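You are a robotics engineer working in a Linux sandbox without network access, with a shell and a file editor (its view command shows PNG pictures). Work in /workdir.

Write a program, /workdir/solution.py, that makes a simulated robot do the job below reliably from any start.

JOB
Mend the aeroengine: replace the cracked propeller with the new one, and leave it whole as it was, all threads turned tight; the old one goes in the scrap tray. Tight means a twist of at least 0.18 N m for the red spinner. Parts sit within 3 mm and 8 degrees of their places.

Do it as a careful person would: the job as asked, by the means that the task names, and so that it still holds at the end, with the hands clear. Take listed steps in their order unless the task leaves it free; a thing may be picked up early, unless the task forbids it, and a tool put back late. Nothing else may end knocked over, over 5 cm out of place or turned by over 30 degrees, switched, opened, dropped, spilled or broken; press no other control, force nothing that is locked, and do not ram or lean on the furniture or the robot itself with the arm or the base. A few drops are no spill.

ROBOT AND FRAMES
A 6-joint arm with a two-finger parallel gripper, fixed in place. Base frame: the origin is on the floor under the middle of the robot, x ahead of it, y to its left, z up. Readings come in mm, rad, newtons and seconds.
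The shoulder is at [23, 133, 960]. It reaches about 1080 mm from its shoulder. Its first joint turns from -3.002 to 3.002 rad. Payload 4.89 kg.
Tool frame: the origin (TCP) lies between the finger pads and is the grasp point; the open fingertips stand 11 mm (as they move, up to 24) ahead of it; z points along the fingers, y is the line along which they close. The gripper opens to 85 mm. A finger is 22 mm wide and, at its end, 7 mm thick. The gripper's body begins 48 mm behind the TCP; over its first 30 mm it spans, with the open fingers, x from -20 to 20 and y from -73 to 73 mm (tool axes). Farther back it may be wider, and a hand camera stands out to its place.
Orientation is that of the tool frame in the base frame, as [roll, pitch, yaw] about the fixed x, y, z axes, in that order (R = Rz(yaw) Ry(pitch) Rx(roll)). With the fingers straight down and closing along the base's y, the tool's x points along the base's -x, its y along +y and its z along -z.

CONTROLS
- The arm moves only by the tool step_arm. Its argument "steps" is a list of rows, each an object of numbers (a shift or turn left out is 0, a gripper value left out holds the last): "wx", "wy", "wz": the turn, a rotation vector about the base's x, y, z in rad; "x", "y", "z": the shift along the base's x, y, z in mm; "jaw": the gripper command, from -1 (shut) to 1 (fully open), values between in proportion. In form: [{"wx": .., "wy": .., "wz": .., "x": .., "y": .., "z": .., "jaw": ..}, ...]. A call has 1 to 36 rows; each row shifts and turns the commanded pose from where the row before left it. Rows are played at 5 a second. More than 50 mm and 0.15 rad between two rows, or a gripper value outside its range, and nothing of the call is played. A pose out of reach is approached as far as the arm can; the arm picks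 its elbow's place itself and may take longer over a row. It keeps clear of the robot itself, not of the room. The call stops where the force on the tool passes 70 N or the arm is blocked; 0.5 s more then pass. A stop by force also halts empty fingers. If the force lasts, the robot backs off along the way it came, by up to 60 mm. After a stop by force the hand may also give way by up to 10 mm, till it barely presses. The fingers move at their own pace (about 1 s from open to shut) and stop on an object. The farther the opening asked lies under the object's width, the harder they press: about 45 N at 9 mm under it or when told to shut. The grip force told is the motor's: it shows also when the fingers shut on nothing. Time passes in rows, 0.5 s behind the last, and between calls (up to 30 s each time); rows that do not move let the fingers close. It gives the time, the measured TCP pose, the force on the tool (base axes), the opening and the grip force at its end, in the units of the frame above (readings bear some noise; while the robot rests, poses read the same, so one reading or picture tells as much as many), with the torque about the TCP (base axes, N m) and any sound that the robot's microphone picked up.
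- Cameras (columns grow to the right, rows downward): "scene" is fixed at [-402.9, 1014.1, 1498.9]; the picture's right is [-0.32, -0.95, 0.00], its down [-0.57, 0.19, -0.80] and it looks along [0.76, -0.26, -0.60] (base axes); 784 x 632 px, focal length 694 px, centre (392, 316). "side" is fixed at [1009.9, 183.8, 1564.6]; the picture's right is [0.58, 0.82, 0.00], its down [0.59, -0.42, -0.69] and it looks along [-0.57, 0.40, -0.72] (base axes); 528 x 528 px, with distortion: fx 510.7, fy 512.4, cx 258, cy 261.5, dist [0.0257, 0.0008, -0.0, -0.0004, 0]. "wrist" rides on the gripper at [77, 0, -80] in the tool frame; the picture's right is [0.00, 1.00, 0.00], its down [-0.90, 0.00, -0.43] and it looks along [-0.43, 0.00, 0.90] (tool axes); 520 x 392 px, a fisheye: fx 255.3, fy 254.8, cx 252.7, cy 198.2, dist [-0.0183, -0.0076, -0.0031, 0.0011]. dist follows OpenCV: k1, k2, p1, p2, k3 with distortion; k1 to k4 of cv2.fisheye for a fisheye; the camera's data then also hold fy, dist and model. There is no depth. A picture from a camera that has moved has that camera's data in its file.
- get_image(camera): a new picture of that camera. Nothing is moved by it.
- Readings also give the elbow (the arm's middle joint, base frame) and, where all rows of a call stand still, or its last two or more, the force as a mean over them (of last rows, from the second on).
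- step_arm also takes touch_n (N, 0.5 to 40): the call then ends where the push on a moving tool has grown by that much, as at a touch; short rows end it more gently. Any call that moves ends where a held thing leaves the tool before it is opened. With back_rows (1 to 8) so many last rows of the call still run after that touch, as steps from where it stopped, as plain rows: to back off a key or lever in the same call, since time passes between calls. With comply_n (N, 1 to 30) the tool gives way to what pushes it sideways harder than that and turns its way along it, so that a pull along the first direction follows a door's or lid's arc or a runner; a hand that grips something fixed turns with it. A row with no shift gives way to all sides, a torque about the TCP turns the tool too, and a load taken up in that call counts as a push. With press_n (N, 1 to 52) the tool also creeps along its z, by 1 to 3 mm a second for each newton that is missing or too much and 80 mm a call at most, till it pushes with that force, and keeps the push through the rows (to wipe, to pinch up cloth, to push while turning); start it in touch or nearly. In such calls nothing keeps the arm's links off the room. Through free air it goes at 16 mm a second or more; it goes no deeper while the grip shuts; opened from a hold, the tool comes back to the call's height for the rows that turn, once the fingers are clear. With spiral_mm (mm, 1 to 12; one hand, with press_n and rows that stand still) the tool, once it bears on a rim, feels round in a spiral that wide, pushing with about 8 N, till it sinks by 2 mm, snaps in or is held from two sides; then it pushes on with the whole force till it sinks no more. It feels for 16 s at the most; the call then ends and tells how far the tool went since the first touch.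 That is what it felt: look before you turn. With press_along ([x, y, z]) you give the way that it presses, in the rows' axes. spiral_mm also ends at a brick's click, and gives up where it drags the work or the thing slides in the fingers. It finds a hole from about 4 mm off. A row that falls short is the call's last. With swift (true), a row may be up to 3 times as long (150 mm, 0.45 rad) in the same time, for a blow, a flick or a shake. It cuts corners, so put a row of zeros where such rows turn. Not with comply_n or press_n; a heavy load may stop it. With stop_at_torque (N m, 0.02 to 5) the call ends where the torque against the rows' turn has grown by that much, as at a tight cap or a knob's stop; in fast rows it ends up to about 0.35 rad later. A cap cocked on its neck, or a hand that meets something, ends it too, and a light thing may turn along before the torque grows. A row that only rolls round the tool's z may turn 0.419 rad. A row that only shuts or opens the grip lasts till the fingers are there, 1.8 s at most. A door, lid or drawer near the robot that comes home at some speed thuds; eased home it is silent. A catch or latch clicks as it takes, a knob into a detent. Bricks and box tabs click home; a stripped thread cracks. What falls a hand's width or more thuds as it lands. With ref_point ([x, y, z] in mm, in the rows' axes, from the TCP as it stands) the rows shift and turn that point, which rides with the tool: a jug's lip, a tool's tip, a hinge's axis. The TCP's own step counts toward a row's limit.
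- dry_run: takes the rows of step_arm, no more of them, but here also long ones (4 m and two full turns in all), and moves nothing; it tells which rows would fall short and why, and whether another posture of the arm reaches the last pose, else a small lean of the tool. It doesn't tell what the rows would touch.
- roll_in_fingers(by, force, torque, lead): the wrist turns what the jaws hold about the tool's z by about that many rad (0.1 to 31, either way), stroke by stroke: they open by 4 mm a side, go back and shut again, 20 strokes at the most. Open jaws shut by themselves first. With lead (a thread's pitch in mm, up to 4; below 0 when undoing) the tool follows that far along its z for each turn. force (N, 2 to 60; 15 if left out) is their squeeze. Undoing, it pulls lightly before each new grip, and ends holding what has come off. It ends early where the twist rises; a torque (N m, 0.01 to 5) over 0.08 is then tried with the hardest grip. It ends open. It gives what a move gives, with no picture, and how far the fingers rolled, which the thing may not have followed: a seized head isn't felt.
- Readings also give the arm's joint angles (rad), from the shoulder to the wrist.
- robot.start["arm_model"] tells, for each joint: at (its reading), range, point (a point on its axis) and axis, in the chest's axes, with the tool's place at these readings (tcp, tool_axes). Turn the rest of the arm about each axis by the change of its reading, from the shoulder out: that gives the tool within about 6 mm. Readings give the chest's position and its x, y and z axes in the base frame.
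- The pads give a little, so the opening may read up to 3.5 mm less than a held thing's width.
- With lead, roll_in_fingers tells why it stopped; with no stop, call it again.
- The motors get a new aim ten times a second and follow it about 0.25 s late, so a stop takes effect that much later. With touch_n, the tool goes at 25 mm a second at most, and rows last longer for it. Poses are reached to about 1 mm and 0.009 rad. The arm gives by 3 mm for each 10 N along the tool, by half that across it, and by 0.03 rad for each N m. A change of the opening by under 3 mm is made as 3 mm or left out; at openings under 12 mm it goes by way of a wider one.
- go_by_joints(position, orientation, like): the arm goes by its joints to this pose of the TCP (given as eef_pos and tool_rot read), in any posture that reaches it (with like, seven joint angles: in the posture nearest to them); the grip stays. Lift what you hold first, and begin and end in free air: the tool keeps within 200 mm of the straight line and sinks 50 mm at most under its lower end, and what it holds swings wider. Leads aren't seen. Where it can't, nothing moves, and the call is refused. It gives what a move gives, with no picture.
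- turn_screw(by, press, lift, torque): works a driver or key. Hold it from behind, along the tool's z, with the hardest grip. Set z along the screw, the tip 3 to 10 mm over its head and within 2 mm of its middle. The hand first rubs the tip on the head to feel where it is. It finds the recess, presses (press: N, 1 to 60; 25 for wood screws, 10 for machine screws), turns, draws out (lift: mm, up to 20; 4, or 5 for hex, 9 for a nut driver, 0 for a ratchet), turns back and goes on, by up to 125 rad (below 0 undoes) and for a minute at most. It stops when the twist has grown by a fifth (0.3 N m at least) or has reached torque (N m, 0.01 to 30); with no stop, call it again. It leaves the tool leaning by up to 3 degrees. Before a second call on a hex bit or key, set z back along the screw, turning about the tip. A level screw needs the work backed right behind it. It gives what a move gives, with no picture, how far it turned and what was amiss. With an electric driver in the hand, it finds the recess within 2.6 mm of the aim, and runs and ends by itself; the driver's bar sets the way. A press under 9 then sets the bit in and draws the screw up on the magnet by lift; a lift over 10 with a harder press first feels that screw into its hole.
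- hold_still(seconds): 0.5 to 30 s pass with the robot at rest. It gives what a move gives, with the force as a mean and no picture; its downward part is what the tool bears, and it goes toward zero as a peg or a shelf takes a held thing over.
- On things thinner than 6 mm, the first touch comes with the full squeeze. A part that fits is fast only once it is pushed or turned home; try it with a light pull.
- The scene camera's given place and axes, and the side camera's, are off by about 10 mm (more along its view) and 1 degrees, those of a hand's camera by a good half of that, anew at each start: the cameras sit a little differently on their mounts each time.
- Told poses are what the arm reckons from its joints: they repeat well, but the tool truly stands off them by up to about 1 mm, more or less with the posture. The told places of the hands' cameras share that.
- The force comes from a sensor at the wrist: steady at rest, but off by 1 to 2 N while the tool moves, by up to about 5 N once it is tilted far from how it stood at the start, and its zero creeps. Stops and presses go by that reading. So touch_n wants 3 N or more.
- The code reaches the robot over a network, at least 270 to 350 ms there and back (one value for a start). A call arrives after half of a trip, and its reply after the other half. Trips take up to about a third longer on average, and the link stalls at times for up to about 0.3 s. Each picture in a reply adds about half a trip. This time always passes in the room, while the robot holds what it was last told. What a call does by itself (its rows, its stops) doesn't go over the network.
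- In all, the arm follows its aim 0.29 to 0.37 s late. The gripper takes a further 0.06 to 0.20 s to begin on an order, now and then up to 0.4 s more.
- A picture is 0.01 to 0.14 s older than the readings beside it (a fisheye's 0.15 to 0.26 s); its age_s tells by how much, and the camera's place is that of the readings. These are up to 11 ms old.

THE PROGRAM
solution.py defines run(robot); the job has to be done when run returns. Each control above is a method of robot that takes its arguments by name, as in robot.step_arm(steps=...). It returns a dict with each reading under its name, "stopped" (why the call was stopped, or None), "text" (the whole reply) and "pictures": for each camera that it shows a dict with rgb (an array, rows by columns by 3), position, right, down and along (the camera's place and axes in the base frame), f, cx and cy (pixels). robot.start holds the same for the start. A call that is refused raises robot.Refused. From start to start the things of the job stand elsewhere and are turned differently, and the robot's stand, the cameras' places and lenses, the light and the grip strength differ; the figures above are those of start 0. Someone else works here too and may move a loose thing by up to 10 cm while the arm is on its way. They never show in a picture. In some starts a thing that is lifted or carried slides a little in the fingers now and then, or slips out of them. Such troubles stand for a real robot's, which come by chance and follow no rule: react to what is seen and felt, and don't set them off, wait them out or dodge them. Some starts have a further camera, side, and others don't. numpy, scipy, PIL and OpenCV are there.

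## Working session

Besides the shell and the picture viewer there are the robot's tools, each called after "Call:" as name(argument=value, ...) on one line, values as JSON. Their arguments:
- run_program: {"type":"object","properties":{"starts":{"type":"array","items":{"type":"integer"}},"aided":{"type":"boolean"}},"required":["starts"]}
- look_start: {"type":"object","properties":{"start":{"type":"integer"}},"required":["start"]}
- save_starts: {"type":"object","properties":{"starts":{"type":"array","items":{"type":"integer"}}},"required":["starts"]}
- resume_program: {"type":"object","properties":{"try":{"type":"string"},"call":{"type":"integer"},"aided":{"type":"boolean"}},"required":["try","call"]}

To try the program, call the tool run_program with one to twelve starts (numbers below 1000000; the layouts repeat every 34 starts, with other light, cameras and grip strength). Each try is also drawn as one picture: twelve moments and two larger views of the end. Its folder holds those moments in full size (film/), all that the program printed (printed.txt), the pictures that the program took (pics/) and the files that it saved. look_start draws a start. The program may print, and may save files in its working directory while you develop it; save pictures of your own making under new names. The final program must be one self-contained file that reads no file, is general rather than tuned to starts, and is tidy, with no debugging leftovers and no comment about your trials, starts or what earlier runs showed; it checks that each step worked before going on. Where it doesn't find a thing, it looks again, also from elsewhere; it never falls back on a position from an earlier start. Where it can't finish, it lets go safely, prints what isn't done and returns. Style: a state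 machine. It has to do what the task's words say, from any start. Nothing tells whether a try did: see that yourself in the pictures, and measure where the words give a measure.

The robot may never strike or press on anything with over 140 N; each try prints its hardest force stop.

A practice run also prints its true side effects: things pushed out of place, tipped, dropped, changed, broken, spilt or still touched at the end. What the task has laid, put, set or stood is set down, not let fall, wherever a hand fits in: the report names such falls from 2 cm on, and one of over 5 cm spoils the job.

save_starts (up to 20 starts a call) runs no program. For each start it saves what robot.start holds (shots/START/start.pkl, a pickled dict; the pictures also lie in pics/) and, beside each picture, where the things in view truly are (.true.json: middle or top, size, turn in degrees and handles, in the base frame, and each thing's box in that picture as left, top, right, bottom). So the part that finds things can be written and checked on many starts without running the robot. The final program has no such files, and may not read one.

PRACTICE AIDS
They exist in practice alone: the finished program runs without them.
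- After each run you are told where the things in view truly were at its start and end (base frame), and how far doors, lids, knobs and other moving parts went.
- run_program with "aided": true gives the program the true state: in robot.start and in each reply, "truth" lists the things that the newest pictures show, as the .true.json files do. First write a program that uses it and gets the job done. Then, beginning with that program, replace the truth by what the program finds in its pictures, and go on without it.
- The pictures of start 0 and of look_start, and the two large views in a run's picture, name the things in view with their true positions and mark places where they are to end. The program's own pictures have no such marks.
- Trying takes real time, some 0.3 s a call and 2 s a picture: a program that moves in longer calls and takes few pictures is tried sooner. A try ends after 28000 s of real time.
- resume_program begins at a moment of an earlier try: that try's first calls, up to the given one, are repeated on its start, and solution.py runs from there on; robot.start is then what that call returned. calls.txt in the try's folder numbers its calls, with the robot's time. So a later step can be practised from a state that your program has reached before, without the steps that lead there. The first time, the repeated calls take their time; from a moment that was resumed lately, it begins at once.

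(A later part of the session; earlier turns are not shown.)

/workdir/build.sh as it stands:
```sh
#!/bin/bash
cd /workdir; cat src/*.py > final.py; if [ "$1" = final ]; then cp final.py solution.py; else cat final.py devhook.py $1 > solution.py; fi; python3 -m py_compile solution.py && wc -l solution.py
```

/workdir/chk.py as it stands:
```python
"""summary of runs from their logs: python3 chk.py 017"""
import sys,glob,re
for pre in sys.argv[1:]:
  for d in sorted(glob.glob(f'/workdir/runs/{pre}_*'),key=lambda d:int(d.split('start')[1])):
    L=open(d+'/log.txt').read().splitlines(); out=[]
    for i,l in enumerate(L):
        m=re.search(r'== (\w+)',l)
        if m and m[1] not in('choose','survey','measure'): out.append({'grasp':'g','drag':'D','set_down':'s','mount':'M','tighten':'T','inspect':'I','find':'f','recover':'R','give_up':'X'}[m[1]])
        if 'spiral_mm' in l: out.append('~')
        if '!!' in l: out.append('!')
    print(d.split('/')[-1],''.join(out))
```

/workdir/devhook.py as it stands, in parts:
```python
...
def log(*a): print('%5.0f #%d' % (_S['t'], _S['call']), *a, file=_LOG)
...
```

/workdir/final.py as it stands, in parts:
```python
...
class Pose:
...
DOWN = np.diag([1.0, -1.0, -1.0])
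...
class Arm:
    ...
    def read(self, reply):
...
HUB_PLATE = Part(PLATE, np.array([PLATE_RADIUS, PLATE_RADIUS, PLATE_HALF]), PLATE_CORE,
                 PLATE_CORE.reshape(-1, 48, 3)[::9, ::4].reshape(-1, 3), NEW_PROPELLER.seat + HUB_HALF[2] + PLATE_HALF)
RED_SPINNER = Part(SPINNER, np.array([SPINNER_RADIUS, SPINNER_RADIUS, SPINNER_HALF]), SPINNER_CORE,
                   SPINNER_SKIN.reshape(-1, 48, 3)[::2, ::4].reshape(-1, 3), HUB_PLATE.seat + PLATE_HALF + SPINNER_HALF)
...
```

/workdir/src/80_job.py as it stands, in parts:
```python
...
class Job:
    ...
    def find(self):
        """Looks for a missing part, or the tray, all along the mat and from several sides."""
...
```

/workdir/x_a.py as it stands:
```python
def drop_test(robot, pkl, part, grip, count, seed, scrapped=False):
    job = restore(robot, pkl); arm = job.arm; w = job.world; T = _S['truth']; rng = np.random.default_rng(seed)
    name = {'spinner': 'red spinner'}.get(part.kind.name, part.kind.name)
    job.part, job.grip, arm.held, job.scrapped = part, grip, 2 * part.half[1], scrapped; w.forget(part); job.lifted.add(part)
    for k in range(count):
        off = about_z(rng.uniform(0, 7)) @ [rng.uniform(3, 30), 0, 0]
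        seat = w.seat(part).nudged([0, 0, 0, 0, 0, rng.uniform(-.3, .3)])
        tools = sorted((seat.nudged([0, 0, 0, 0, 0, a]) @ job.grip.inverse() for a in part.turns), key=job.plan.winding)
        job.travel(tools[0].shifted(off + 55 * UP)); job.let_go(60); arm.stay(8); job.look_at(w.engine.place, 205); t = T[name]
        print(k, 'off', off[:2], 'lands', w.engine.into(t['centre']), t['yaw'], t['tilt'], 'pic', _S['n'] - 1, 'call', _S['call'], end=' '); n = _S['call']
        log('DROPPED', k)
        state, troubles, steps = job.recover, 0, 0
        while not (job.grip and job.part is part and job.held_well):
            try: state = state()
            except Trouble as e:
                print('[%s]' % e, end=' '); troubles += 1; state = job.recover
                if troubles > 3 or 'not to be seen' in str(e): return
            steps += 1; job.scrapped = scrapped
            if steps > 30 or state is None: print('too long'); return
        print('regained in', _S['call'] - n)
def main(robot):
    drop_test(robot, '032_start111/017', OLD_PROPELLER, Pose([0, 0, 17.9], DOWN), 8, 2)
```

View /workdir/v/a.png

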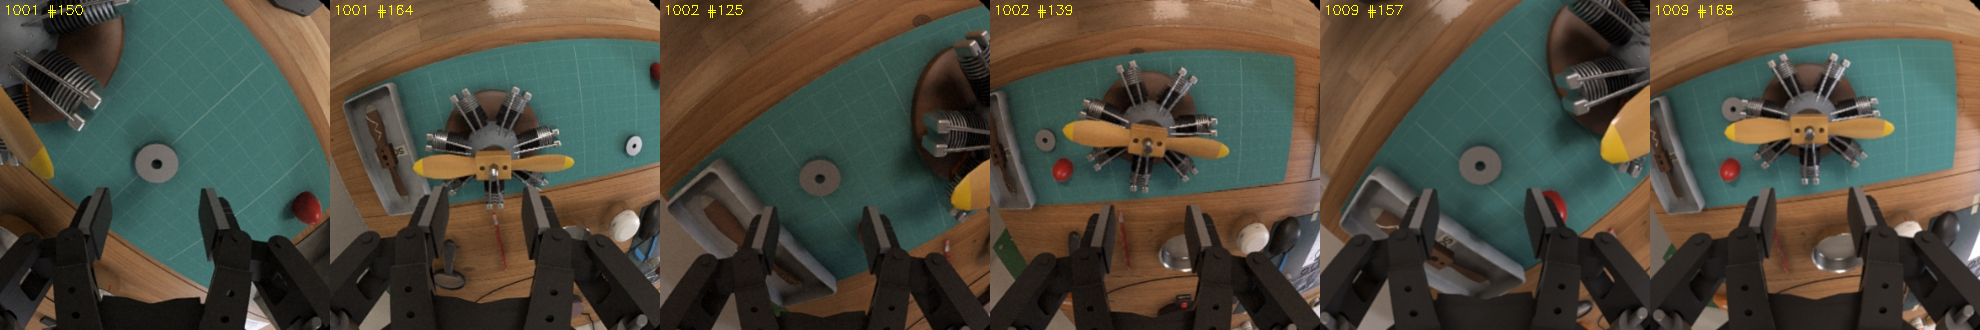

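Call:
run_program(starts=[1001,1002,1009,136,137,138,139,140,141,142,143,144], aided=true)

```text
start 1001: the program ran to its end; ended at 658 s after 216 calls; force stops 0; side effects: none; picture: runs/045_start1001/film.png
truly, at the start (base frame, mm): model aeroengine middle [724.0, 587.0, 850.0], turned -54.0 degrees; new propeller middle [469.0, 747.0, 796.0], turned -132.0 degrees; hub plate middle [723.0, 586.0, 895.0], turned -54.0 degrees; red spinner middle [723.0, 586.0, 918.0], turned -54.0 degrees; cracked propeller middle [723.0, 586.0, 884.0], turned -54.0 degrees; scrap tray top [830.0, 467.0, 793.0], turned -45.0 degrees
truly, at the end (base frame, mm): model aeroengine middle [724.0, 587.0, 850.0], turned -54.0 degrees; new propeller middle [723.0, 586.0, 884.0], turned -54.0 degrees; hub plate middle [723.0, 586.0, 895.0], turned -54.0 degrees; red spinner middle [723.0, 586.0, 918.0], turned 55.0 degrees; cracked propeller middle [832.0, 466.0, 800.0], turned 45.0 degrees; scrap tray top [830.0, 467.0, 793.0], turned -45.0 degrees; scrap tray middle [830.0, 467.0, 801.0], turned -45.0 degrees; teal project board middle [674.0, 622.0, 784.0], turned -45.0 degrees; pencil middle [902.0, 725.0, 784.0], turned 43.0 degrees; magnifying glass middle [1025.0, 672.0, 789.0], turned 25.0 degrees; steel parts dish middle [813.0, 806.0, 801.0], turned -45.0 degrees
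truly, parts that move: timer dial turns from 0 (shut) to 355 (open) degrees: 0 at the start, 0 to 0 on the way, 0 at the end; right mouse button turns from 0 (shut) to 2 (open) degrees: -0 at the start, -0 to -0 on the way, -0 at the end; left mouse button turns from 0 (shut) to 2 (open) degrees: -0 at the start, -0 to -0 on the way, -0 at the end; scroll wheel turns from 0 (shut) to 360 (open) degrees: 0 at the start, 0 to 0 on the way, 0 at the end
Done: the new propeller is on, the spinner bore 0.32 N m, the old one is in the tray.

start 1002: the program ran to its end; ended at 722 s after 245 calls; force stops 0; side effects: none; picture: runs/045_start1002/film.png
truly, at the start (base frame, mm): model aeroengine middle [583.0, 633.0, 850.0], turned -57.0 degrees; new propeller middle [478.0, 809.0, 796.0], turned 97.0 degrees; hub plate middle [581.0, 633.0, 895.0], turned -57.0 degrees; red spinner middle [581.0, 633.0, 918.0], turned -57.0 degrees; cracked propeller middle [581.0, 633.0, 884.0], turned -57.0 degrees; scrap tray top [783.0, 472.0, 793.0], turned -43.0 degrees
truly, at the end (base frame, mm): model aeroengine middle [583.0, 634.0, 850.0], turned -57.0 degrees; new propeller middle [582.0, 633.0, 884.0], turned 123.0 degrees; hub plate middle [581.0, 633.0, 895.0], turned -58.0 degrees; red spinner middle [582.0, 633.0, 918.0], turned 83.0 degrees; cracked propeller middle [783.0, 471.0, 800.0], turned -133.0 degrees; scrap tray top [783.0, 472.0, 793.0], turned -43.0 degrees; scrap tray middle [783.0, 472.0, 801.0], turned -43.0 degrees; teal project board middle [622.0, 622.0, 784.0], turned -43.0 degrees; pencil middle [795.0, 760.0, 784.0], turned 43.0 degrees; magnifying glass middle [919.0, 707.0, 789.0], turned 25.0 degrees;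 steel parts dish middle [707.0, 842.0, 801.0], turned -45.0 degrees
truly, parts that move: timer dial turns from 0 (shut) to 355 (open) degrees: 0 at the start, 0 to 0 on the way, 0 at the end; right mouse button turns from 0 (shut) to 2 (open) degrees: -0 at the start, -0 to -0 on the way, -0 at the end; left mouse button turns from 0 (shut) to 2 (open) degrees: -0 at the start, -0 to -0 on the way, -0 at the end; parts case lid turns from 0 (shut) to 115 (open) degrees: -0 at the start, -0 to -0 on the way, -0 at the end; tweezer leg turns from 0 (shut) to 6 (open) degrees: -0 at the start, -0 to -0 on the way, -0 at the end; nipper handle turns from 0 (shut) to 18 (open) degrees: -0 at the start, -0 to -0 on the way, -0 at the end; scroll wheel turns from 0 (shut) to 360 (open) degrees: 0 at the start, 0 to 0 on the way, 0 at the end
Done: the new propeller is on, the spinner bore 0.31 N m, the old one is in the tray.

start 1009: the program ran to its end; ended at 750 s after 267 calls; force stops 0; side effects: none; picture: runs/045_start1009/film.png
truly, at the start (base frame, mm): model aeroengine middle [614.0, 579.0, 850.0], turned -53.0 degrees; new propeller middle [530.0, 676.0, 796.0], turned 40.0 degrees; hub plate middle [613.0, 578.0, 895.0], turned -53.0 degrees; red spinner middle [613.0, 578.0, 918.0], turned -53.0 degrees; cracked propeller middle [613.0, 578.0, 884.0], turned -53.0 degrees; scrap tray top [813.0, 418.0, 793.0], turned -44.0 degrees
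truly, at the end (base frame, mm): model aeroengine middle [613.0, 579.0, 850.0], turned -54.0 degrees; new propeller middle [612.0, 579.0, 884.0], turned -54.0 degrees; hub plate middle [612.0, 579.0, 895.0], turned -63.0 degrees; red spinner middle [612.0, 578.0, 918.0], turned 90.0 degrees; cracked propeller middle [815.0, 417.0, 800.0], turned 46.0 degrees; scrap tray top [813.0, 418.0, 793.0], turned -44.0 degrees; scrap tray middle [813.0, 418.0, 801.0], turned -44.0 degrees; teal project board middle [654.0, 570.0, 784.0], turned -44.0 degrees; pencil middle [866.0, 690.0, 784.0], turned 43.0 degrees; magnifying glass middle [990.0, 637.0, 789.0], turned 25.0 degrees; steel parts dish middle [778.0, 771.0, 801.0], turned -45.0 degrees
truly, parts that move: timer dial turns from 0 (shut) to 355 (open) degrees: 0 at the start, 0 to 0 on the way, 0 at the end; right mouse button turns from 0 (shut) to 2 (open) degrees: -0 at the start, -0 to -0 on the way, -0 at the end; tweezer leg turns from 0 (shut) to 6 (open) degrees: -0 at the start, -0 to -0 on the way, -0 at the end; nipper handle turns from 0 (shut) to 18 (open) degrees: -0 at the start, -0 to -0 on the way, -0 at the end; left mouse button turns from 0 (shut) to 2 (open) degrees: -0 at the start, -0 to -0 on the way, -0 at the end; scroll wheel turns from 0 (shut) to 360 (open) degrees: 0 at the start, 0 to 0 on the way, 0 at the end
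Trouble in mount: the part slipped out of the fingers.
Trouble in grasp: the part slipped out of the fingers.
Done: the new propeller is on, the spinner bore 0.43 N m, the old one is in the tray.

start 136: the program ran to its end; ended at 610 s after 192 calls; force stops 0; side effects: none; picture: runs/045_start136/film.png
truly, at the start (base frame, mm): model aeroengine middle [578.0, 696.0, 850.0], turned -18.0 degrees; new propeller middle [414.0, 789.0, 796.0], turned -167.0 degrees; hub plate middle [578.0, 694.0, 895.0], turned -18.0 degrees; red spinner middle [578.0, 694.0, 918.0], turned -18.0 degrees; cracked propeller middle [578.0, 694.0, 884.0], turned -18.0 degrees; scrap tray top [795.0, 507.0, 793.0], turned -45.0 degrees
truly, at the end (base frame, mm): model aeroengine middle [578.0, 696.0, 850.0], turned -18.0 degrees; new propeller middle [578.0, 694.0, 884.0], turned 162.0 degrees; hub plate middle [578.0, 694.0, 895.0], turned -18.0 degrees; red spinner middle [578.0, 694.0, 918.0], turned 129.0 degrees; cracked propeller middle [797.0, 506.0, 800.0], turned 46.0 degrees; scrap tray top [795.0, 507.0, 793.0], turned -45.0 degrees; scrap tray middle [795.0, 507.0, 801.0], turned -45.0 degrees; teal project board middle [639.0, 662.0, 784.0], turned -45.0 degrees; pencil middle [831.0, 795.0, 784.0], turned 43.0 degrees; magnifying glass middle [955.0, 742.0, 789.0], turned 25.0 degrees; steel parts dish middle [742.0, 877.0, 801.0], turned -45.0 degrees
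truly, parts that move: timer dial turns from 0 (shut) to 355 (open) degrees: 0 at the start, 0 to 0 on the way, 0 at the end; right mouse button turns from 0 (shut) to 2 (open) degrees: -0 at the start, -0 to -0 on the way, -0 at the end; left mouse button turns from 0 (shut) to 2 (open) degrees: -0 at the start, -0 to -0 on the way, -0 at the end; scroll wheel turns from 0 (shut) to 360 (open) degrees: 0 at the start, 0 to 0 on the way, 0 at the end; tweezer leg turns from 0 (shut) to 6 (open) degrees: -0 at the start, -0 to -0 on the way, -0 at the end
Done: the new propeller is on, the spinner bore 0.32 N m, the old one is in the tray.

start 137: the program ran to its end; ended at 591 s after 195 calls; force stops 0; side effects: none; picture: runs/045_start137/film.png
truly, at the start (base frame, mm): model aeroengine middle [681.0, 403.0, 850.0], turned -60.0 degrees; new propeller middle [541.0, 539.0, 796.0], turned 117.0 degrees; hub plate middle [679.0, 402.0, 895.0], turned -60.0 degrees; red spinner middle [679.0, 402.0, 918.0], turned -60.0 degrees; cracked propeller middle [679.0, 402.0, 884.0], turned -60.0 degrees; scrap tray top [815.0, 300.0, 793.0], turned -44.0 degrees; teal project board middle [658.0, 454.0, 784.0], turned -44.0 degrees; scrap tray middle [815.0, 300.0, 801.0], turned -44.0 degrees
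truly, at the end (base frame, mm): model aeroengine middle [681.0, 403.0, 850.0], turned -60.0 degrees; new propeller middle [679.0, 402.0, 884.0], turned 119.0 degrees; hub plate middle [680.0, 402.0, 895.0], turned -69.0 degrees; red spinner middle [680.0, 402.0, 918.0], turned 50.0 degrees; cracked propeller middle [819.0, 300.0, 800.0], turned 46.0 degrees; scrap tray top [815.0, 300.0, 793.0], turned -44.0 degrees; scrap tray middle [815.0, 300.0, 801.0], turned -44.0 degrees; teal project board middle [658.0, 454.0, 784.0], turned -44.0 degrees; magnifying glass middle [955.0, 530.0, 789.0], turned 25.0 degrees; pencil middle [831.0, 583.0, 784.0], turned 43.0 degrees; steel parts dish middle [742.0, 665.0, 801.0], turned -45.0 degrees
truly, parts that move: timer dial turns from 0 (shut) to 355 (open) degrees: 0 at the start, 0 to 0 on the way, 0 at the end; right mouse button turns from 0 (shut) to 2 (open) degrees: -0 at the start, -0 to -0 on the way, -0 at the end; left mouse button turns from 0 (shut) to 2 (open) degrees: -0 at the start, -0 to -0 on the way, -0 at the end; scroll wheel turns from 0 (shut) to 360 (open) degrees: 0 at the start, 0 to 0 on the way, 0 at the end; nipper handle turns from 0 (shut) to 18 (open) degrees: -0 at the start, -0 to -0 on the way, -0 at the end; parts case lid turns from 0 (shut) to 115 (open) degrees: -0 at the start, -0 to -0 on the way, -0 at the end
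Done: the new propeller is on, the spinner bore 0.31 N m, the old one is in the tray.

start 138: the program ran to its end; ended at 796 s after 282 calls; force stops 0; side effects: none; picture: runs/045_start138/film.png
truly, at the start (base frame, mm): model aeroengine middle [630.0, 605.0, 850.0], turned 2.0 degrees; new propeller middle [377.0, 778.0, 796.0], turned 30.0 degrees; hub plate middle [630.0, 603.0, 895.0], turned 2.0 degrees; red spinner middle [630.0, 603.0, 918.0], turned 2.0 degrees; cracked propeller middle [630.0, 603.0, 884.0], turned 2.0 degrees; scrap tray top [760.0, 491.0, 793.0], turned -42.0 degrees
truly, at the end (base frame, mm): model aeroengine middle [630.0, 604.0, 850.0], turned 1.0 degrees; new propeller middle [629.0, 602.0, 884.0], turned 1.0 degrees; hub plate middle [630.0, 603.0, 895.0], turned 44.0 degrees; red spinner middle [630.0, 603.0, 918.0], turned 142.0 degrees; cracked propeller middle [757.0, 495.0, 800.0], turned -146.0 degrees; scrap tray top [760.0, 491.0, 793.0], turned -42.0 degrees; scrap tray middle [760.0, 491.0, 801.0], turned -42.0 degrees; teal project board middle [597.0, 639.0, 784.0], turned -42.0 degrees; pencil middle [795.0, 760.0, 784.0], turned 43.0 degrees; magnifying glass middle [919.0, 707.0, 789.0], turned 25.0 degrees; steel parts dish middle [707.0, 841.0, 801.0], turned -45.0 degrees
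truly, parts that move: timer dial turns from 0 (shut) to 355 (open) degrees: 0 at the start, 0 to 0 on the way, 0 at the end; right mouse button turns from 0 (shut) to 2 (open) degrees: -0 at the start, -0 to -0 on the way, -0 at the end; scroll wheel turns from 0 (shut) to 360 (open) degrees: 0 at the start, 0 to 0 on the way, 0 at the end; left mouse button turns from 0 (shut) to 2 (open) degrees: -0 at the start, -0 to -0 on the way, -0 at the end; parts case lid turns from 0 (shut) to 115 (open) degrees: -0 at the start, -0 to -0 on the way, -0 at the end
Trouble in grasp: the fingers missed the new propeller.
Trouble in grasp: the new propeller is gone from its place.
Trouble in set_down: the part slipped out of the fingers.
Trouble in grasp: the part slipped out of the fingers.
Done: the new propeller is on, the spinner bore 0.34 N m, the old one is in the tray.

start 139: the program ran to its end; ended at 598 s after 194 calls; force stops 0; side effects: none; picture: runs/045_start139/film.png
truly, at the start (base frame, mm): model aeroengine middle [672.0, 455.0, 850.0], turned -46.0 degrees; new propeller middle [584.0, 591.0, 796.0], turned -106.0 degrees; hub plate middle [671.0, 454.0, 895.0], turned -46.0 degrees; red spinner middle [671.0, 454.0, 918.0], turned -46.0 degrees; cracked propeller middle [671.0, 454.0, 884.0], turned -46.0 degrees; scrap tray top [761.0, 338.0, 793.0], turned -45.0 degrees
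truly, at the end (base frame, mm): model aeroengine middle [672.0, 455.0, 850.0], turned -46.0 degrees; new propeller middle [671.0, 454.0, 884.0], turned 134.0 degrees; hub plate middle [671.0, 454.0, 895.0], turned -47.0 degrees; red spinner middle [670.0, 454.0, 918.0], turned 67.0 degrees; cracked propeller middle [762.0, 335.0, 800.0], turned 45.0 degrees; scrap tray top [761.0, 338.0, 793.0], turned -45.0 degrees; scrap tray middle [761.0, 338.0, 801.0], turned -45.0 degrees; teal project board middle [605.0, 493.0, 784.0], turned -45.0 degrees; pencil middle [831.0, 583.0, 784.0], turned 43.0 degrees; magnifying glass middle [955.0, 530.0, 789.0], turned 25.0 degrees; steel parts dish middle [742.0, 665.0, 801.0], turned -45.0 degrees; timer dial middle [643.0, 735.0, 828.0], turned to 0.0 degrees (shut 0.0, open 355.0)
truly, parts that move: timer dial turns from 0 (shut) to 355 (open) degrees: 0 at the start, 0 to 0 on the way, 0 at the end; right mouse button turns from 0 (shut) to 2 (open) degrees: -0 at the start, -0 to -0 on the way, -0 at the end; scroll wheel turns from 0 (shut) to 360 (open) degrees: 0 at the start, 0 to 0 on the way, 0 at the end; left mouse button turns from 0 (shut) to 2 (open) degrees: -0 at the start, -0 to -0 on the way, -0 at the end; tweezer leg turns from 0 (shut) to 6 (open) degrees: -0 at the start, -0 to -0 on the way, -0 at the end; nipper handle turns from 0 (shut) to 18 (open) degrees: -0 at the start, -0 to -0 on the way, -0 at the end
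Done: the new propeller is on, the spinner bore 0.35 N m, the old one is in the tray.

start 140: the program ran to its end; ended at 662 s after 223 calls; force stops 0; side effects: none; picture: runs/045_start140/film.png
truly, at the start (base frame, mm): model aeroengine middle [522.0, 535.0, 850.0], turned -7.0 degrees; new propeller middle [299.0, 743.0, 794.0], turned 43.0 degrees; hub plate middle [521.0, 533.0, 895.0], turned -7.0 degrees; red spinner middle [521.0, 533.0, 918.0], turned -7.0 degrees; cracked propeller middle [521.0, 533.0, 884.0], turned -7.0 degrees; scrap tray top [672.0, 407.0, 793.0], turned -45.0 degrees
truly, at the end (base frame, mm): model aeroengine middle [522.0, 535.0, 850.0], turned -7.0 degrees; new propeller middle [521.0, 534.0, 884.0], turned -7.0 degrees; hub plate middle [522.0, 534.0, 895.0], turned 10.0 degrees; red spinner middle [521.0, 534.0, 918.0], turned 126.0 degrees; cracked propeller middle [674.0, 406.0, 800.0], turned 44.0 degrees; scrap tray top [672.0, 407.0, 793.0], turned -45.0 degrees; scrap tray middle [672.0, 407.0, 801.0], turned -45.0 degrees; teal project board middle [517.0, 563.0, 784.0], turned -45.0 degrees; pencil middle [725.0, 689.0, 784.0], turned 43.0 degrees; magnifying glass middle [849.0, 636.0, 789.0], turned 25.0 degrees; steel parts dish middle [636.0, 771.0, 801.0], turned -45.0 degrees
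truly, parts that move: timer dial turns from 0 (shut) to 355 (open) degrees: 0 at the start, 0 to 0 on the way, 0 at the end; right mouse button turns from 0 (shut) to 2 (open) degrees: -0 at the start, -0 to -0 on the way, -0 at the end; scroll wheel turns from 0 (shut) to 360 (open) degrees: 0 at the start, 0 to 0 on the way, 0 at the end; left mouse button turns from 0 (shut) to 2 (open) degrees: -0 at the start, -0 to -0 on the way, -0 at the end; tweezer leg turns from 0 (shut) to 6 (open) degrees: -0 at the start, -0 to -0 on the way, -0 at the end
Done: the new propeller is on, the spinner bore 0.35 N m, the old one is in the tray.

start 141: the program ran to its end; ended at 612 s after 186 calls; force stops 0; side effects: none; picture: runs/045_start141/film.png
truly, at the start (base frame, mm): model aeroengine middle [603.0, 542.0, 850.0], turned -92.0 degrees; new propeller middle [474.0, 631.0, 796.0], turned 46.0 degrees; hub plate middle [601.0, 542.0, 895.0], turned -92.0 degrees; red spinner middle [601.0, 542.0, 918.0], turned -92.0 degrees; cracked propeller middle [601.0, 542.0, 884.0], turned -92.0 degrees; scrap tray top [792.0, 320.0, 793.0], turned -44.0 degrees
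truly, at the end (base frame, mm): model aeroengine middle [603.0, 542.0, 850.0], turned -92.0 degrees; new propeller middle [601.0, 543.0, 884.0], turned 88.0 degrees; hub plate middle [602.0, 542.0, 895.0], turned -92.0 degrees; red spinner middle [601.0, 542.0, 918.0], turned 53.0 degrees; cracked propeller middle [795.0, 320.0, 800.0], turned -134.0 degrees; scrap tray top [792.0, 320.0, 793.0], turned -44.0 degrees; scrap tray middle [792.0, 320.0, 801.0], turned -44.0 degrees; teal project board middle [635.0, 474.0, 784.0], turned -44.0 degrees; pencil middle [831.0, 583.0, 784.0], turned 43.0 degrees; magnifying glass middle [955.0, 530.0, 789.0], turned 25.0 degrees; steel parts dish middle [742.0, 665.0, 801.0], turned -45.0 degrees
truly, parts that move: timer dial turns from 0 (shut) to 355 (open) degrees: 0 at the start, 0 to 0 on the way, 0 at the end; right mouse button turns from 0 (shut) to 2 (open) degrees: -0 at the start, -0 to -0 on the way, -0 at the end; left mouse button turns from 0 (shut) to 2 (open) degrees: -0 at the start, -0 to -0 on the way, -0 at the end; scroll wheel turns from 0 (shut) to 360 (open) degrees: 0 at the start, 0 to 0 on the way, 0 at the end; turntable switch turns from 0 (shut) to 24 (open) degrees: -0 at the start, -0 to -0 on the way, -0 at the end; parts case lid turns from 0 (shut) to 115 (open) degrees: -0 at the start, -0 to -0 on the way, -0 at the end; tweezer leg turns from 0 (shut) to 6 (open) degrees: -0 at the start, -0 to -0 on the way, -0 at the end
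Done: the new propeller is on, the spinner bore 0.39 N m, the old one is in the tray.

start 142: the program ran to its end; ended at 612 s after 193 calls; force stops 0; side effects: none; picture: runs/045_start142/film.png
truly, at the start (base frame, mm): model aeroengine middle [558.0, 693.0, 850.0], turned -88.0 degrees; new propeller middle [428.0, 824.0, 796.0], turned 43.0 degrees; hub plate middle [556.0, 693.0, 895.0], turned -88.0 degrees; red spinner middle [556.0, 693.0, 918.0], turned -88.0 degrees; cracked propeller middle [556.0, 693.0, 884.0], turned -88.0 degrees; scrap tray top [734.0, 501.0, 793.0], turned -47.0 degrees
truly, at the end (base frame, mm): model aeroengine middle [558.0, 692.0, 850.0], turned -88.0 degrees; new propeller middle [556.0, 692.0, 884.0], turned 93.0 degrees; hub plate middle [556.0, 692.0, 895.0], turned -88.0 degrees; red spinner middle [556.0, 692.0, 918.0], turned 60.0 degrees; cracked propeller middle [737.0, 501.0, 800.0], turned -137.0 degrees; scrap tray top [734.0, 501.0, 793.0], turned -47.0 degrees; scrap tray middle [734.0, 501.0, 801.0], turned -47.0 degrees; teal project board middle [583.0, 661.0, 784.0], turned -47.0 degrees; pencil middle [795.0, 760.0, 784.0], turned 43.0 degrees; magnifying glass middle [919.0, 707.0, 789.0], turned 25.0 degrees; steel parts dish middle [707.0, 842.0, 801.0], turned -45.0 degrees
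truly, parts that move: timer dial turns from 0 (shut) to 355 (open) degrees: 0 at the start, 0 to 0 on the way, 0 at the end; right mouse button turns from 0 (shut) to 2 (open) degrees: -0 at the start, -0 to -0 on the way, -0 at the end; scroll wheel turns from 0 (shut) to 360 (open) degrees: 0 at the start, 0 to 0 on the way, 0 at the end; left mouse button turns from 0 (shut) to 2 (open) degrees: -0 at the start, -0 to -0 on the way, -0 at the end; nipper handle turns from 0 (shut) to 18 (open) degrees: -0 at the start, -0 to -0 on the way, -0 at the end; turntable switch turns from 0 (shut) to 24 (open) degrees: -0 at the start, -0 to -0 on the way, -0 at the end; parts case lid turns from 0 (shut) to 115 (open) degrees: -0 at the start, -0 to -0 on the way, -0 at the end
Done: the new propeller is on, the spinner bore 0.39 N m, the old one is in the tray.

start 143: the program ran to its end; ended at 641 s after 224 calls; force stops 0; side effects: none; picture: runs/045_start143/film.png
truly, at the start (base frame, mm): model aeroengine middle [441.0, 659.0, 850.0], turned -54.0 degrees; new propeller middle [344.0, 761.0, 796.0], turned 45.0 degrees; hub plate middle [440.0, 658.0, 895.0], turned -54.0 degrees; red spinner middle [440.0, 658.0, 918.0], turned -54.0 degrees; cracked propeller middle [440.0, 658.0, 884.0], turned -54.0 degrees; scrap tray top [658.0, 445.0, 793.0], turned -45.0 degrees; teal project board middle [502.0, 601.0, 784.0], turned -45.0 degrees; scrap tray middle [658.0, 445.0, 801.0], turned -45.0 degrees
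truly, at the end (base frame, mm): model aeroengine middle [441.0, 659.0, 850.0], turned -54.0 degrees; new propeller middle [440.0, 658.0, 884.0], turned 126.0 degrees; hub plate middle [440.0, 658.0, 895.0], turned -54.0 degrees; red spinner middle [440.0, 658.0, 918.0], turned 70.0 degrees; cracked propeller middle [660.0, 443.0, 800.0], turned -135.0 degrees; scrap tray top [658.0, 445.0, 793.0], turned -45.0 degrees; scrap tray middle [658.0, 445.0, 801.0], turned -45.0 degrees; teal project board middle [502.0, 601.0, 784.0], turned -45.0 degrees; pencil middle [725.0, 690.0, 784.0], turned 43.0 degrees; magnifying glass middle [848.0, 637.0, 789.0], turned 25.0 degrees; steel parts dish middle [636.0, 771.0, 801.0], turned -45.0 degrees; timer dial middle [537.0, 842.0, 828.0], turned to 0.0 degrees (shut 0.0, open 355.0)
truly, parts that move: timer dial turns from 0 (shut) to 355 (open) degrees: 0 at the start, 0 to 0 on the way, 0 at the end; right mouse button turns from 0 (shut) to 2 (open) degrees: -0 at the start, -0 to -0 on the way, -0 at the end; left mouse button turns from 0 (shut) to 2 (open) degrees: -0 at the start, -0 to -0 on the way, -0 at the end; scroll wheel turns from 0 (shut) to 360 (open) degrees: 0 at the start, 0 to 0 on the way, 0 at the end; nipper handle turns from 0 (shut) to 18 (open) degrees: -0 at the start, -0 to -0 on the way, -0 at the end; turntable switch turns from 0 (shut) to 24 (open) degrees: -0 at the start, -0 to -0 on the way, -0 at the end; tweezer leg turns from 0 (shut) to 6 (open) degrees: -0 at the start, -0 to -0 on the way, -0 at the end
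Done: the new propeller is on, the spinner bore 0.38 N m, the old one is in the tray.

start 144: the program ran to its end; ended at 631 s after 213 calls; force stops 0; side effects: none; picture: runs/045_start144/film.png
truly, at the start (base frame, mm): model aeroengine middle [510.0, 694.0, 850.0], turned -29.0 degrees; new propeller middle [314.0, 807.0, 796.0], turned -136.0 degrees; hub plate middle [509.0, 692.0, 895.0], turned -29.0 degrees; red spinner middle [509.0, 692.0, 918.0], turned -29.0 degrees; cracked propeller middle [509.0, 692.0, 884.0], turned -29.0 degrees; scrap tray top [670.0, 505.0, 793.0], turned -45.0 degrees; scrap tray middle [670.0, 505.0, 801.0], turned -45.0 degrees
truly, at the end (base frame, mm): model aeroengine middle [510.0, 694.0, 850.0], turned -29.0 degrees; new propeller middle [510.0, 692.0, 884.0], turned 151.0 degrees; hub plate middle [509.0, 692.0, 895.0], turned -29.0 degrees; red spinner middle [509.0, 692.0, 918.0], turned 100.0 degrees; cracked propeller middle [671.0, 504.0, 800.0], turned 45.0 degrees; scrap tray top [670.0, 505.0, 793.0], turned -45.0 degrees; scrap tray middle [670.0, 505.0, 801.0], turned -45.0 degrees; teal project board middle [514.0, 660.0, 784.0], turned -45.0 degrees; pencil middle [725.0, 760.0, 784.0], turned 43.0 degrees; magnifying glass middle [849.0, 707.0, 789.0], turned 25.0 degrees; steel parts dish middle [636.0, 841.0, 801.0], turned -45.0 degrees
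truly, parts that move: timer dial turns from 0 (shut) to 355 (open) degrees: 0 at the start, 0 to 0 on the way, 0 at the end; right mouse button turns from 0 (shut) to 2 (open) degrees: -0 at the start, -0 to -0 on the way, -0 at the end; left mouse button turns from 0 (shut) to 2 (open) degrees: -0 at the start, -0 to -0 on the way, -0 at the end; scroll wheel turns from 0 (shut) to 360 (open) degrees: 0 at the start, 0 to 0 on the way, 0 at the end; turntable switch turns from 0 (shut) to 24 (open) degrees: -0 at the start, -0 to -0 on the way, -0 at the end; parts case lid turns from 0 (shut) to 115 (open) degrees: -0 at the start, -0 to -0 on the way, -0 at the end
Done: the new propeller is on, the spinner bore 0.31 N m, the old one is in the tray.
```

```bash
cd /workdir && python3 chk.py 045; grep -E "TRUTH|!!|SOUND|find_in_hand|== (set_down|mount|grasp|drag|find)" runs/045_start138/log.txt | sed 's/  */ /g; s/find_in_hand P[^P]*P[^P]*->/in_hand/' | cut -c1-120 | head -70
```

```text
045_start136 fgsgsgsgM~gMgMTI
045_start137 fgsgsgsgMgMgMTI
045_start138 fg!Rg!Rfgsgsgs!RfgsgM~g!RfgMgMTI
045_start139 fgsgsgsgMgMgMTI
045_start140 fgsgsgsgsgMgM~gMTI
045_start141 fgsgsgsgM~~gM~gMTI
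045_start142 fgsgsgsgM~~gMgMTI
045_start143 fgsgsgsgsgM~~gM~gMTI
045_start144 fgsgsgsgsgMgMgMTI
045_start1001 fgsgsgsgsgM~gMgMTI
045_start1002 fgsgsgsgMgM~~gM~TI
045_start1009 fgsgsgsgsgM!RfgM~g!RfgMgMTI
 43 #20 == find
 53 #26 == grasp
 72 #35 !! grasp the fingers missed the new propeller
 84 #41 TRUTH new propeller [470. 769. 796.] 55.0 0
 84 #41 == grasp
 89 #43 !! grasp the new propeller is gone from its place
 103 #49 == find
 108 #53 == grasp
 262 #67 TRUTH red spinner [630. 605. 983.] 158.0 2
 262 #67 in_hand P[-0.4 0.4 7.1][ 179.8 -0.2 -143.9] q0.91 (0.0s)
 262 #67 == set_down
 265 #69 TRUTH red spinner [557. 730. 861.] 162.0 1
 265 #69 in_hand P[-0.8 0.5 6.7][ 179.9 -0.1 -143.9] q0.78 q0.78 q0.68 q0.61 q0.84 q0.65 q0.78 q0.31 (0.1s)
 283 #78 TRUTH red spinner [555. 731. 807.] 162.0 0
 283 #78 == grasp
 306 #90 TRUTH hub plate [630. 604. 950.] 2.0 0
 306 #90 in_hand P[ 0.3 0.5 20.2][-179.9 0.1 -144.1] q0.94 (0.0s)
 306 #90 == set_down
 313 #94 TRUTH hub plate [503. 671. 848.] 2.0 1
 313 #94 in_hand P[ 0.6 0.5 19.8][-179.9 0.2 -144.1] q0.99 (0.0s)
 316 #96 in_hand P[ 0.7 0.5 19.7][-179.9 0.2 -144.1] q0.99 (0.0s)
 329 #102 TRUTH hub plate [503. 671. 793.] 2.0 0
 329 #102 == grasp
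 350 #114 TRUTH cracked propeller [630. 604. 939.] 2.0 0
 350 #114 in_hand P[-0.5 0.5 17.7][-180. 0. -180.] q0.87 (0.0s)
 350 #114 == set_down
 355 #116 !! set_down the part slipped out of the fingers
 366 #122 TRUTH cracked propeller [774. 479. 806.] 63.0 90
 366 #122 == find
 387 #132 == grasp
 419 #148 TRUTH cracked propeller [773. 481. 843.] 63.0 66
 419 #148 in_hand P[49.4 1. 16. ][-110.7 7.7 -179.9] q0.21 q0.24 q0.48 q0.20 q0.24 q0.49 q0.25 q0.28 (0.3s)
 419 #148 == set_down
 430 #152 TRUTH cracked propeller [770. 471. 845.] -129.0 29
 430 #152 in_hand P[48.7 0.7 19.7][-112. 17.3 179.6] q0.31 q0.25 q0.59 q0.27 q0.27 q0.53 q0.36 q0.31 (0.3s)
 433 #154 TRUTH cracked propeller [768. 466. 852.] -133.0 31
 433 #154 in_hand P[49.5 0.3 21.4][-113. 21.1 179. ] q0.32 q0.30 q0.64 q0.34 q0.21 q0.64 q0.30 q0.33 (0.3s)
 451 #163 TRUTH cracked propeller [757. 495. 800.] -146.0 0
 451 #163 == grasp
 481 #177 TRUTH new propeller [469. 770. 851.] 55.0 0
 481 #177 in_hand P[ 0.8 0.6 17.5][179.9 0.5 180. ] q0.81 q0.81 q0.80 q0.81 q0.81 q0.83 q0.81 q0.81 (0.1s)
 481 #177 == mount
 488 #181 TRUTH new propeller [627. 604. 931.] 3.0 1
 488 #181 in_hand P[ 0.9 0.5 17.6][ 180. 0.5 -180. ] q0.85 (0.0s)
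 523 #189 == grasp
 531 #195 TRUTH new propeller [630. 602. 884.] 2.0 0
 545 #202 !! grasp the part slipped out of the fingers
 556 #208 == find
 562 #212 == grasp
 584 #225 TRUTH hub plate [504. 671. 848.] 1.0 0
 584 #225 in_hand P[-0.3 0.5 20. ][-179.7 0.1 -107.9] q0.99 (0.0s)
 584 #225 == mount
 591 #229 TRUTH hub plate [630. 604. 929.] 45.0 1
 591 #229 in_hand P[-0.3 0.5 20. ][-179.8 0.1 -107.9] q0.97 (0.0s)
 607 #236 == grasp
 612 #240 TRUTH hub plate [630. 603. 895.] 45.0 0
 627 #248 TRUTH red spinner [555. 731. 862.] 162.0 0
 627 #248 in_hand P[0.9 0.5 8.3][-179.9 0.1 71.9] q0.82 q0.88 q0.60 q0.60 q0.79 q0.65 q0.90 q0.41 (0.0s)
 627 #248 == mount
 634 #252 TRUTH red spinner [631. 603. 942.] 156.0 0
 634 #252 in_hand P[1. 0.5 8.2][180. 0.1 71.9] q0.88 (0.0s)
 778 #273 TRUTH red spinner [630. 603. 918.] 142.0 0
```

```bash
cd /workdir && grep -E "TRUTH|!!|SOUND|== (mount|find)|left the|held thing" runs/045_start1009/log.txt | sed 's/  */ /g' | cut -c1-160 | tail -32
```

```text
 98 #49 TRUTH new propeller [510. 708. 796.] 25.0 0
 250 #62 TRUTH red spinner [613. 578. 983.] 96.0 2
 254 #64 TRUTH red spinner [755. 530. 861.] 96.0 1
 271 #73 TRUTH red spinner [753. 530. 807.] 97.0 0
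 297 #87 TRUTH hub plate [613. 579. 950.] -53.0 0
 304 #91 TRUTH hub plate [708. 464. 849.] -80.0 1
 321 #100 TRUTH hub plate [708. 464. 793.] -79.0 0
 345 #114 TRUTH cracked propeller [613. 578. 939.] -53.0 0
 352 #118 TRUTH cracked propeller [816. 417. 854.] 47.0 0
 369 #127 TRUTH cracked propeller [815. 417. 800.] 46.0 0
 390 #136 TRUTH new propeller [510. 708. 851.] 26.0 0
 390 #136 == mount
 393 #137 SOUND ['heard: thud']
 393 #137 step_arm {} [508.4 708. 939. ] gap 0.0 13.9 F [0.2, -0.3, -0.4] Mz -0.01 stopped in row 4: the held thing left the tool; the commanded pose is 
 393 #137 !! mount the part slipped out of the fingers
 404 #143 TRUTH new propeller [510. 707. 796.] 26.0 0
 404 #143 == find
 428 #157 TRUTH new propeller [509. 708. 851.] 26.0 0
 428 #157 == mount
 436 #161 TRUTH new propeller [614. 577. 929.] -53.0 1
 479 #175 TRUTH new propeller [613. 579. 884.] -53.0 0
 492 #182 step_arm {'touch_n': 7} [707.3 464.8 851.9] gap 0.0 16.7 F [0.3, -0.6, 0.1] Mz -0.02 stopped in row 9: the held thing left the tool; the commanded pos
 492 #182 !! grasp the part slipped out of the fingers
 504 #188 == find
 533 #206 TRUTH hub plate [708. 466. 849.] -75.0 0
 533 #206 == mount
 540 #210 TRUTH hub plate [612. 579. 929.] -63.0 1
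 562 #221 TRUTH hub plate [612. 579. 895.] -63.0 0
 581 #233 TRUTH red spinner [753. 530. 862.] 97.0 0
 581 #233 == mount
 588 #237 TRUTH red spinner [610. 578. 942.] 109.0 0
 732 #258 TRUTH red spinner [612. 578. 918.] 90.0 0
```

```bash
cd /workdir && sed -i 's/rng.uniform(3, 30)/rng.uniform(3, FAR)/' x_a.py && python3 - <<'E'
s=open('/workdir/x_a.py').read()
s=s[:s.index('def main')]+'''FAR = 70
def main(robot):
    drop_test(robot, '032_start111/009', RED_SPINNER, Pose([0, 0, 7.5], DOWN), 10, 1)
'''
open('/workdir/x_a.py','w').write(s)
E
./build.sh "x_resume.py x_a.py"
```

```text
1814 solution.py
```

Call:
resume_program(try="032_start111", call=37, aided=true)

```text
start 111: the program ran to its end; ended at 330 s after 56 calls; force stops 0; side effects: re spinner on the floor; picture: runs/046_start111/film.png
truly, at the start (base frame, mm): model aeroengine middle [566.0, 661.0, 850.0], turned -102.0 degrees; new propeller middle [406.0, 754.0, 796.0], turned 32.0 degrees; hub plate middle [564.0, 661.0, 895.0], turned -102.0 degrees; red spinner middle [564.0, 661.0, 918.0], turned -102.0 degrees; cracked propeller middle [564.0, 661.0, 884.0], turned -102.0 degrees; scrap tray top [750.0, 483.0, 793.0], turned -43.0 degrees
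truly, at the end (base frame, mm): model aeroengine middle [566.0, 661.0, 850.0], turned -102.0 degrees; new propeller middle [406.0, 754.0, 796.0], turned 32.0 degrees; hub plate middle [564.0, 661.0, 895.0], turned -102.0 degrees; red spinner middle [383.0, 434.0, 18.0], turned -90.0 degrees; cracked propeller middle [564.0, 661.0, 884.0], turned -102.0 degrees; scrap tray top [750.0, 483.0, 793.0], turned -43.0 degrees; teal project board middle [590.0, 633.0, 784.0], turned -43.0 degrees; steel parts dish middle [707.0, 842.0, 801.0], turned -45.0 degrees; timer dial middle [608.0, 912.0, 828.0], turned to 0.0 degrees (shut 0.0, open 355.0); kitchen timer middle [608.0, 912.0, 797.0], turned -45.0 degrees; pencil middle [795.0, 760.0, 784.0], turned 43.0 degrees; scrap tray middle [750.0, 483.0, 801.0], turned -43.0 degrees; right mouse button middle [594.0, 1040.0, 810.0], turned to -0.0 degrees (shut 0.0, open 2.0); black computer mouse middle [565.0, 1033.0, 801.0], turned -42.0 degrees; magnifying glass middle [919.0, 707.0, 789.0], turned 25.0 degrees; left mouse button middle [568.0, 1063.0, 810.0], turned to -0.0 degrees (shut 0.0, open 2.0)
truly, parts that move: timer dial turns from 0 (shut) to 355 (open) degrees: 0 at the start, 0 to 0 on the way, 0 at the end; right mouse button turns from 0 (shut) to 2 (open) degrees: -0 at the start, -0 to -0 on the way, -0 at the end; left mouse button turns from 0 (shut) to 2 (open) degrees: -0 at the start, -0 to -0 on the way, -0 at the end; scroll wheel turns from 0 (shut) to 360 (open) degrees: 0 at the start, 0 to 0 on the way, 0 at the end; tweezer leg turns from 0 (shut) to 6 (open) degrees: -0 at the start, -0 to -0 on the way, -0 at the end
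0 off [-60.3 -28.5] lands [-132.5 -258.6 -771.2] -90.0 0 pic 0 call 7 [the spinner is not to be seen]
```

```bash
cd /workdir && ls -d runs/0{2[0-9],3[0-2],4[235]}_* | wc -l; for d in runs/0{2[0-9],3[0-2],4[235]}_*; do [ -f $d/log.txt ] || continue; grep -q "slipped" $d/log.txt || continue; python3 - $d <<'E'
import sys,re
L=open(sys.argv[1]+'/log.txt').read().splitlines()
for i,l in enumerate(L):
    if '!!' in l and 'slipped' in l:
        part=next((re.search(r'   grasp ([a-z ]+) ->',x).group(1) for x in L[i::-1] if re.search(r'   grasp ([a-z ]+) ->',x)),'?')
        tr=next((x for x in L[i:i+25] if 'TRUTH' in x and part.split()[-1] in x),'')
        pos=next((re.search(r'\[ ?[-\d. ]+\]',x).group(0) for x in L[i::-1] if 'step_arm' in x),'')
        print(sys.argv[1][5:],l.split()[3],part,pos,'|',re.sub(r' +',' ',tr[tr.find('TRUTH')+5:]))
E
done
```

```text
113
020_start43 grasp cracked propeller [564.  661.2 958.2] | 
020_start50 grasp new propeller [478.6 809.1 859.7] |  new propeller [421. 803. 796.] 117.0 180
020_start54 mount hub plate [583.9 653.  940.1] |  hub plate [539. 672. 793.] -60.0 0
023_start62 grasp hub plate [431.1 696.7 956.9] | 
023_start62 grasp hub plate [431.8 697.  942.6] | 
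025_start76 grasp new propeller [323.8 817.1 869.9] |  new propeller [316. 818. 796.] -168.0 0
029_start89 grasp cracked propeller [468.1 607.2 956.6] | 
030_start90 grasp cracked propeller [664.2 631.  955.4] | 
032_start107 grasp cracked propeller [600.8 541.7 958.5] |  cracked propeller [486. 547. 798.] -88.0 175
032_start107 grasp cracked propeller [486.6 491.5 827.5] |  cracked propeller [484. 547. 802.] -92.0 90
032_start108 grasp cracked propeller [556.7 692.6 931.2] | 
042_start107 grasp new propeller [474.4 630.4 858.7] |  new propeller [472. 633. 796.] 45.0 0
042_start119 grasp new propeller [400.2 638.4 860.3] |  new propeller [420. 631. 796.] -106.0 0
043_start127 grasp hub plate [637.5 588.3 953. ] | 
045_start1009 mount new propeller [508.4 708.  939. ] |  new propeller [510. 707. 796.] 26.0 0
045_start1009 grasp hub plate [707.3 464.8 851.9] | 
045_start138 set_down cracked propeller [764.5 492.1 910.6] |  cracked propeller [774. 479. 806.] 63.0 90
045_start138 grasp hub plate [503.3 671.  851.9] | 
```

```bash
cd /workdir && python3 - <<'E'
s=open('/workdir/x_a.py').read()
s=s[:s.index('FAR = ')]+'''FAR = 60
def main(robot):
    drop_test(robot, '032_start111/013', HUB_PLATE, Pose([0, 0, 20], DOWN), 10, 3)
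'''
open('/workdir/x_a.py','w').write(s)
E
./build.sh "x_resume.py x_a.py"
```

```text
1814 solution.py
```

Call:
resume_program(try="032_start111", call=57, aided=true)

```text
start 111: the program ran to its end; ended at 531 s after 158 calls; force stops 0; side effects: none; picture: runs/047_start111/film.png
truly, at the start (base frame, mm): model aeroengine middle [566.0, 661.0, 850.0], turned -102.0 degrees; new propeller middle [406.0, 754.0, 796.0], turned 32.0 degrees; hub plate middle [564.0, 661.0, 895.0], turned -102.0 degrees; red spinner middle [564.0, 661.0, 918.0], turned -102.0 degrees; cracked propeller middle [564.0, 661.0, 884.0], turned -102.0 degrees; scrap tray top [750.0, 483.0, 793.0], turned -43.0 degrees
truly, at the end (base frame, mm): model aeroengine middle [566.0, 661.0, 850.0], turned -102.0 degrees; new propeller middle [406.0, 754.0, 796.0], turned 32.0 degrees; hub plate middle [661.0, 684.0, 793.0], turned -59.0 degrees; red spinner middle [677.0, 580.0, 807.0], turned 45.0 degrees; cracked propeller middle [752.0, 480.0, 800.0], turned -133.0 degrees; scrap tray top [750.0, 483.0, 793.0], turned -43.0 degrees; scrap tray middle [750.0, 483.0, 801.0], turned -43.0 degrees; teal project board middle [590.0, 633.0, 784.0], turned -43.0 degrees; pencil middle [795.0, 760.0, 784.0], turned 43.0 degrees; magnifying glass middle [919.0, 707.0, 789.0], turned 25.0 degrees; steel parts dish middle [707.0, 842.0, 801.0], turned -45.0 degrees
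truly, parts that move: timer dial turns from 0 (shut) to 355 (open) degrees: 0 at the start, 0 to 0 on the way, 0 at the end; right mouse button turns from 0 (shut) to 2 (open) degrees: -0 at the start, -0 to -0 on the way, -0 at the end; scroll wheel turns from 0 (shut) to 360 (open) degrees: 0 at the start, 0 to 0 on the way, 0 at the end; left mouse button turns from 0 (shut) to 2 (open) degrees: -0 at the start, -0 to -0 on the way, -0 at the end
0 off [13.6  9.3] lands [89.6 41.8  3.8] -59.0 180 pic 0 call 7 too long
```

```bash
cd /workdir && sed -i "s#'032_start111/013', HUB_PLATE, Pose(\[0, 0, 20\], DOWN), 10, 3)#'032_start111/024', HUB_PLATE, Pose([0, 0, 20], DOWN), 10, 3, True)#" x_a.py && ./build.sh "x_resume.py x_a.py"
```

```text
1814 solution.py
```

Call:
resume_program(try="032_start111", call=130, aided=true)

```text
start 111: the program ran to its end; ended at 579 s after 96 calls; force stops 0; side effects: none; picture: runs/048_start111/film.png
truly, at the start (base frame, mm): model aeroengine middle [566.0, 661.0, 850.0], turned -102.0 degrees; new propeller middle [406.0, 754.0, 796.0], turned 32.0 degrees; hub plate middle [564.0, 661.0, 895.0], turned -102.0 degrees; red spinner middle [564.0, 661.0, 918.0], turned -102.0 degrees; cracked propeller middle [564.0, 661.0, 884.0], turned -102.0 degrees; scrap tray top [750.0, 483.0, 793.0], turned -43.0 degrees
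truly, at the end (base frame, mm): model aeroengine middle [566.0, 661.0, 850.0], turned -102.0 degrees; new propeller middle [564.0, 661.0, 884.0], turned 78.0 degrees; hub plate middle [722.0, 770.0, 784.0], turned -131.0 degrees; red spinner middle [677.0, 580.0, 807.0], turned 45.0 degrees; cracked propeller middle [753.0, 482.0, 800.0], turned -133.0 degrees; scrap tray top [750.0, 483.0, 793.0], turned -43.0 degrees; teal project board middle [590.0, 633.0, 784.0], turned -43.0 degrees; steel parts dish middle [707.0, 842.0, 801.0], turned -45.0 degrees; timer dial middle [608.0, 912.0, 828.0], turned to 0.0 degrees (shut 0.0, open 355.0); kitchen timer middle [608.0, 912.0, 797.0], turned -45.0 degrees; pencil middle [795.0, 760.0, 784.0], turned 43.0 degrees; scrap tray middle [750.0, 483.0, 801.0], turned -43.0 degrees; right mouse button middle [594.0, 1040.0, 810.0], turned to -0.0 degrees (shut 0.0, open 2.0); black computer mouse middle [565.0, 1033.0, 801.0], turned -42.0 degrees; magnifying glass middle [919.0, 707.0, 789.0], turned 25.0 degrees; left mouse button middle [568.0, 1063.0, 810.0], turned to -0.0 degrees (shut 0.0, open 2.0)
truly, parts that move: timer dial turns from 0 (shut) to 355 (open) degrees: 0 at the start, 0 to 0 on the way, 0 at the end; right mouse button turns from 0 (shut) to 2 (open) degrees: -0 at the start, -0 to -0 on the way, -0 at the end; left mouse button turns from 0 (shut) to 2 (open) degrees: -0 at the start, -0 to -0 on the way, -0 at the end; scroll wheel turns from 0 (shut) to 360 (open) degrees: 0 at the start, 0 to 0 on the way, 0 at the end
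0 off [13.6  9.3] lands [127.3 143.2  -5.2] -131.0 0 pic 0 call 7 [the hand has no room for the hub plate] [the hand has no room for the hub plate] [the hand has no room for the hub plate] [the hand has no room for the hub plate]
```

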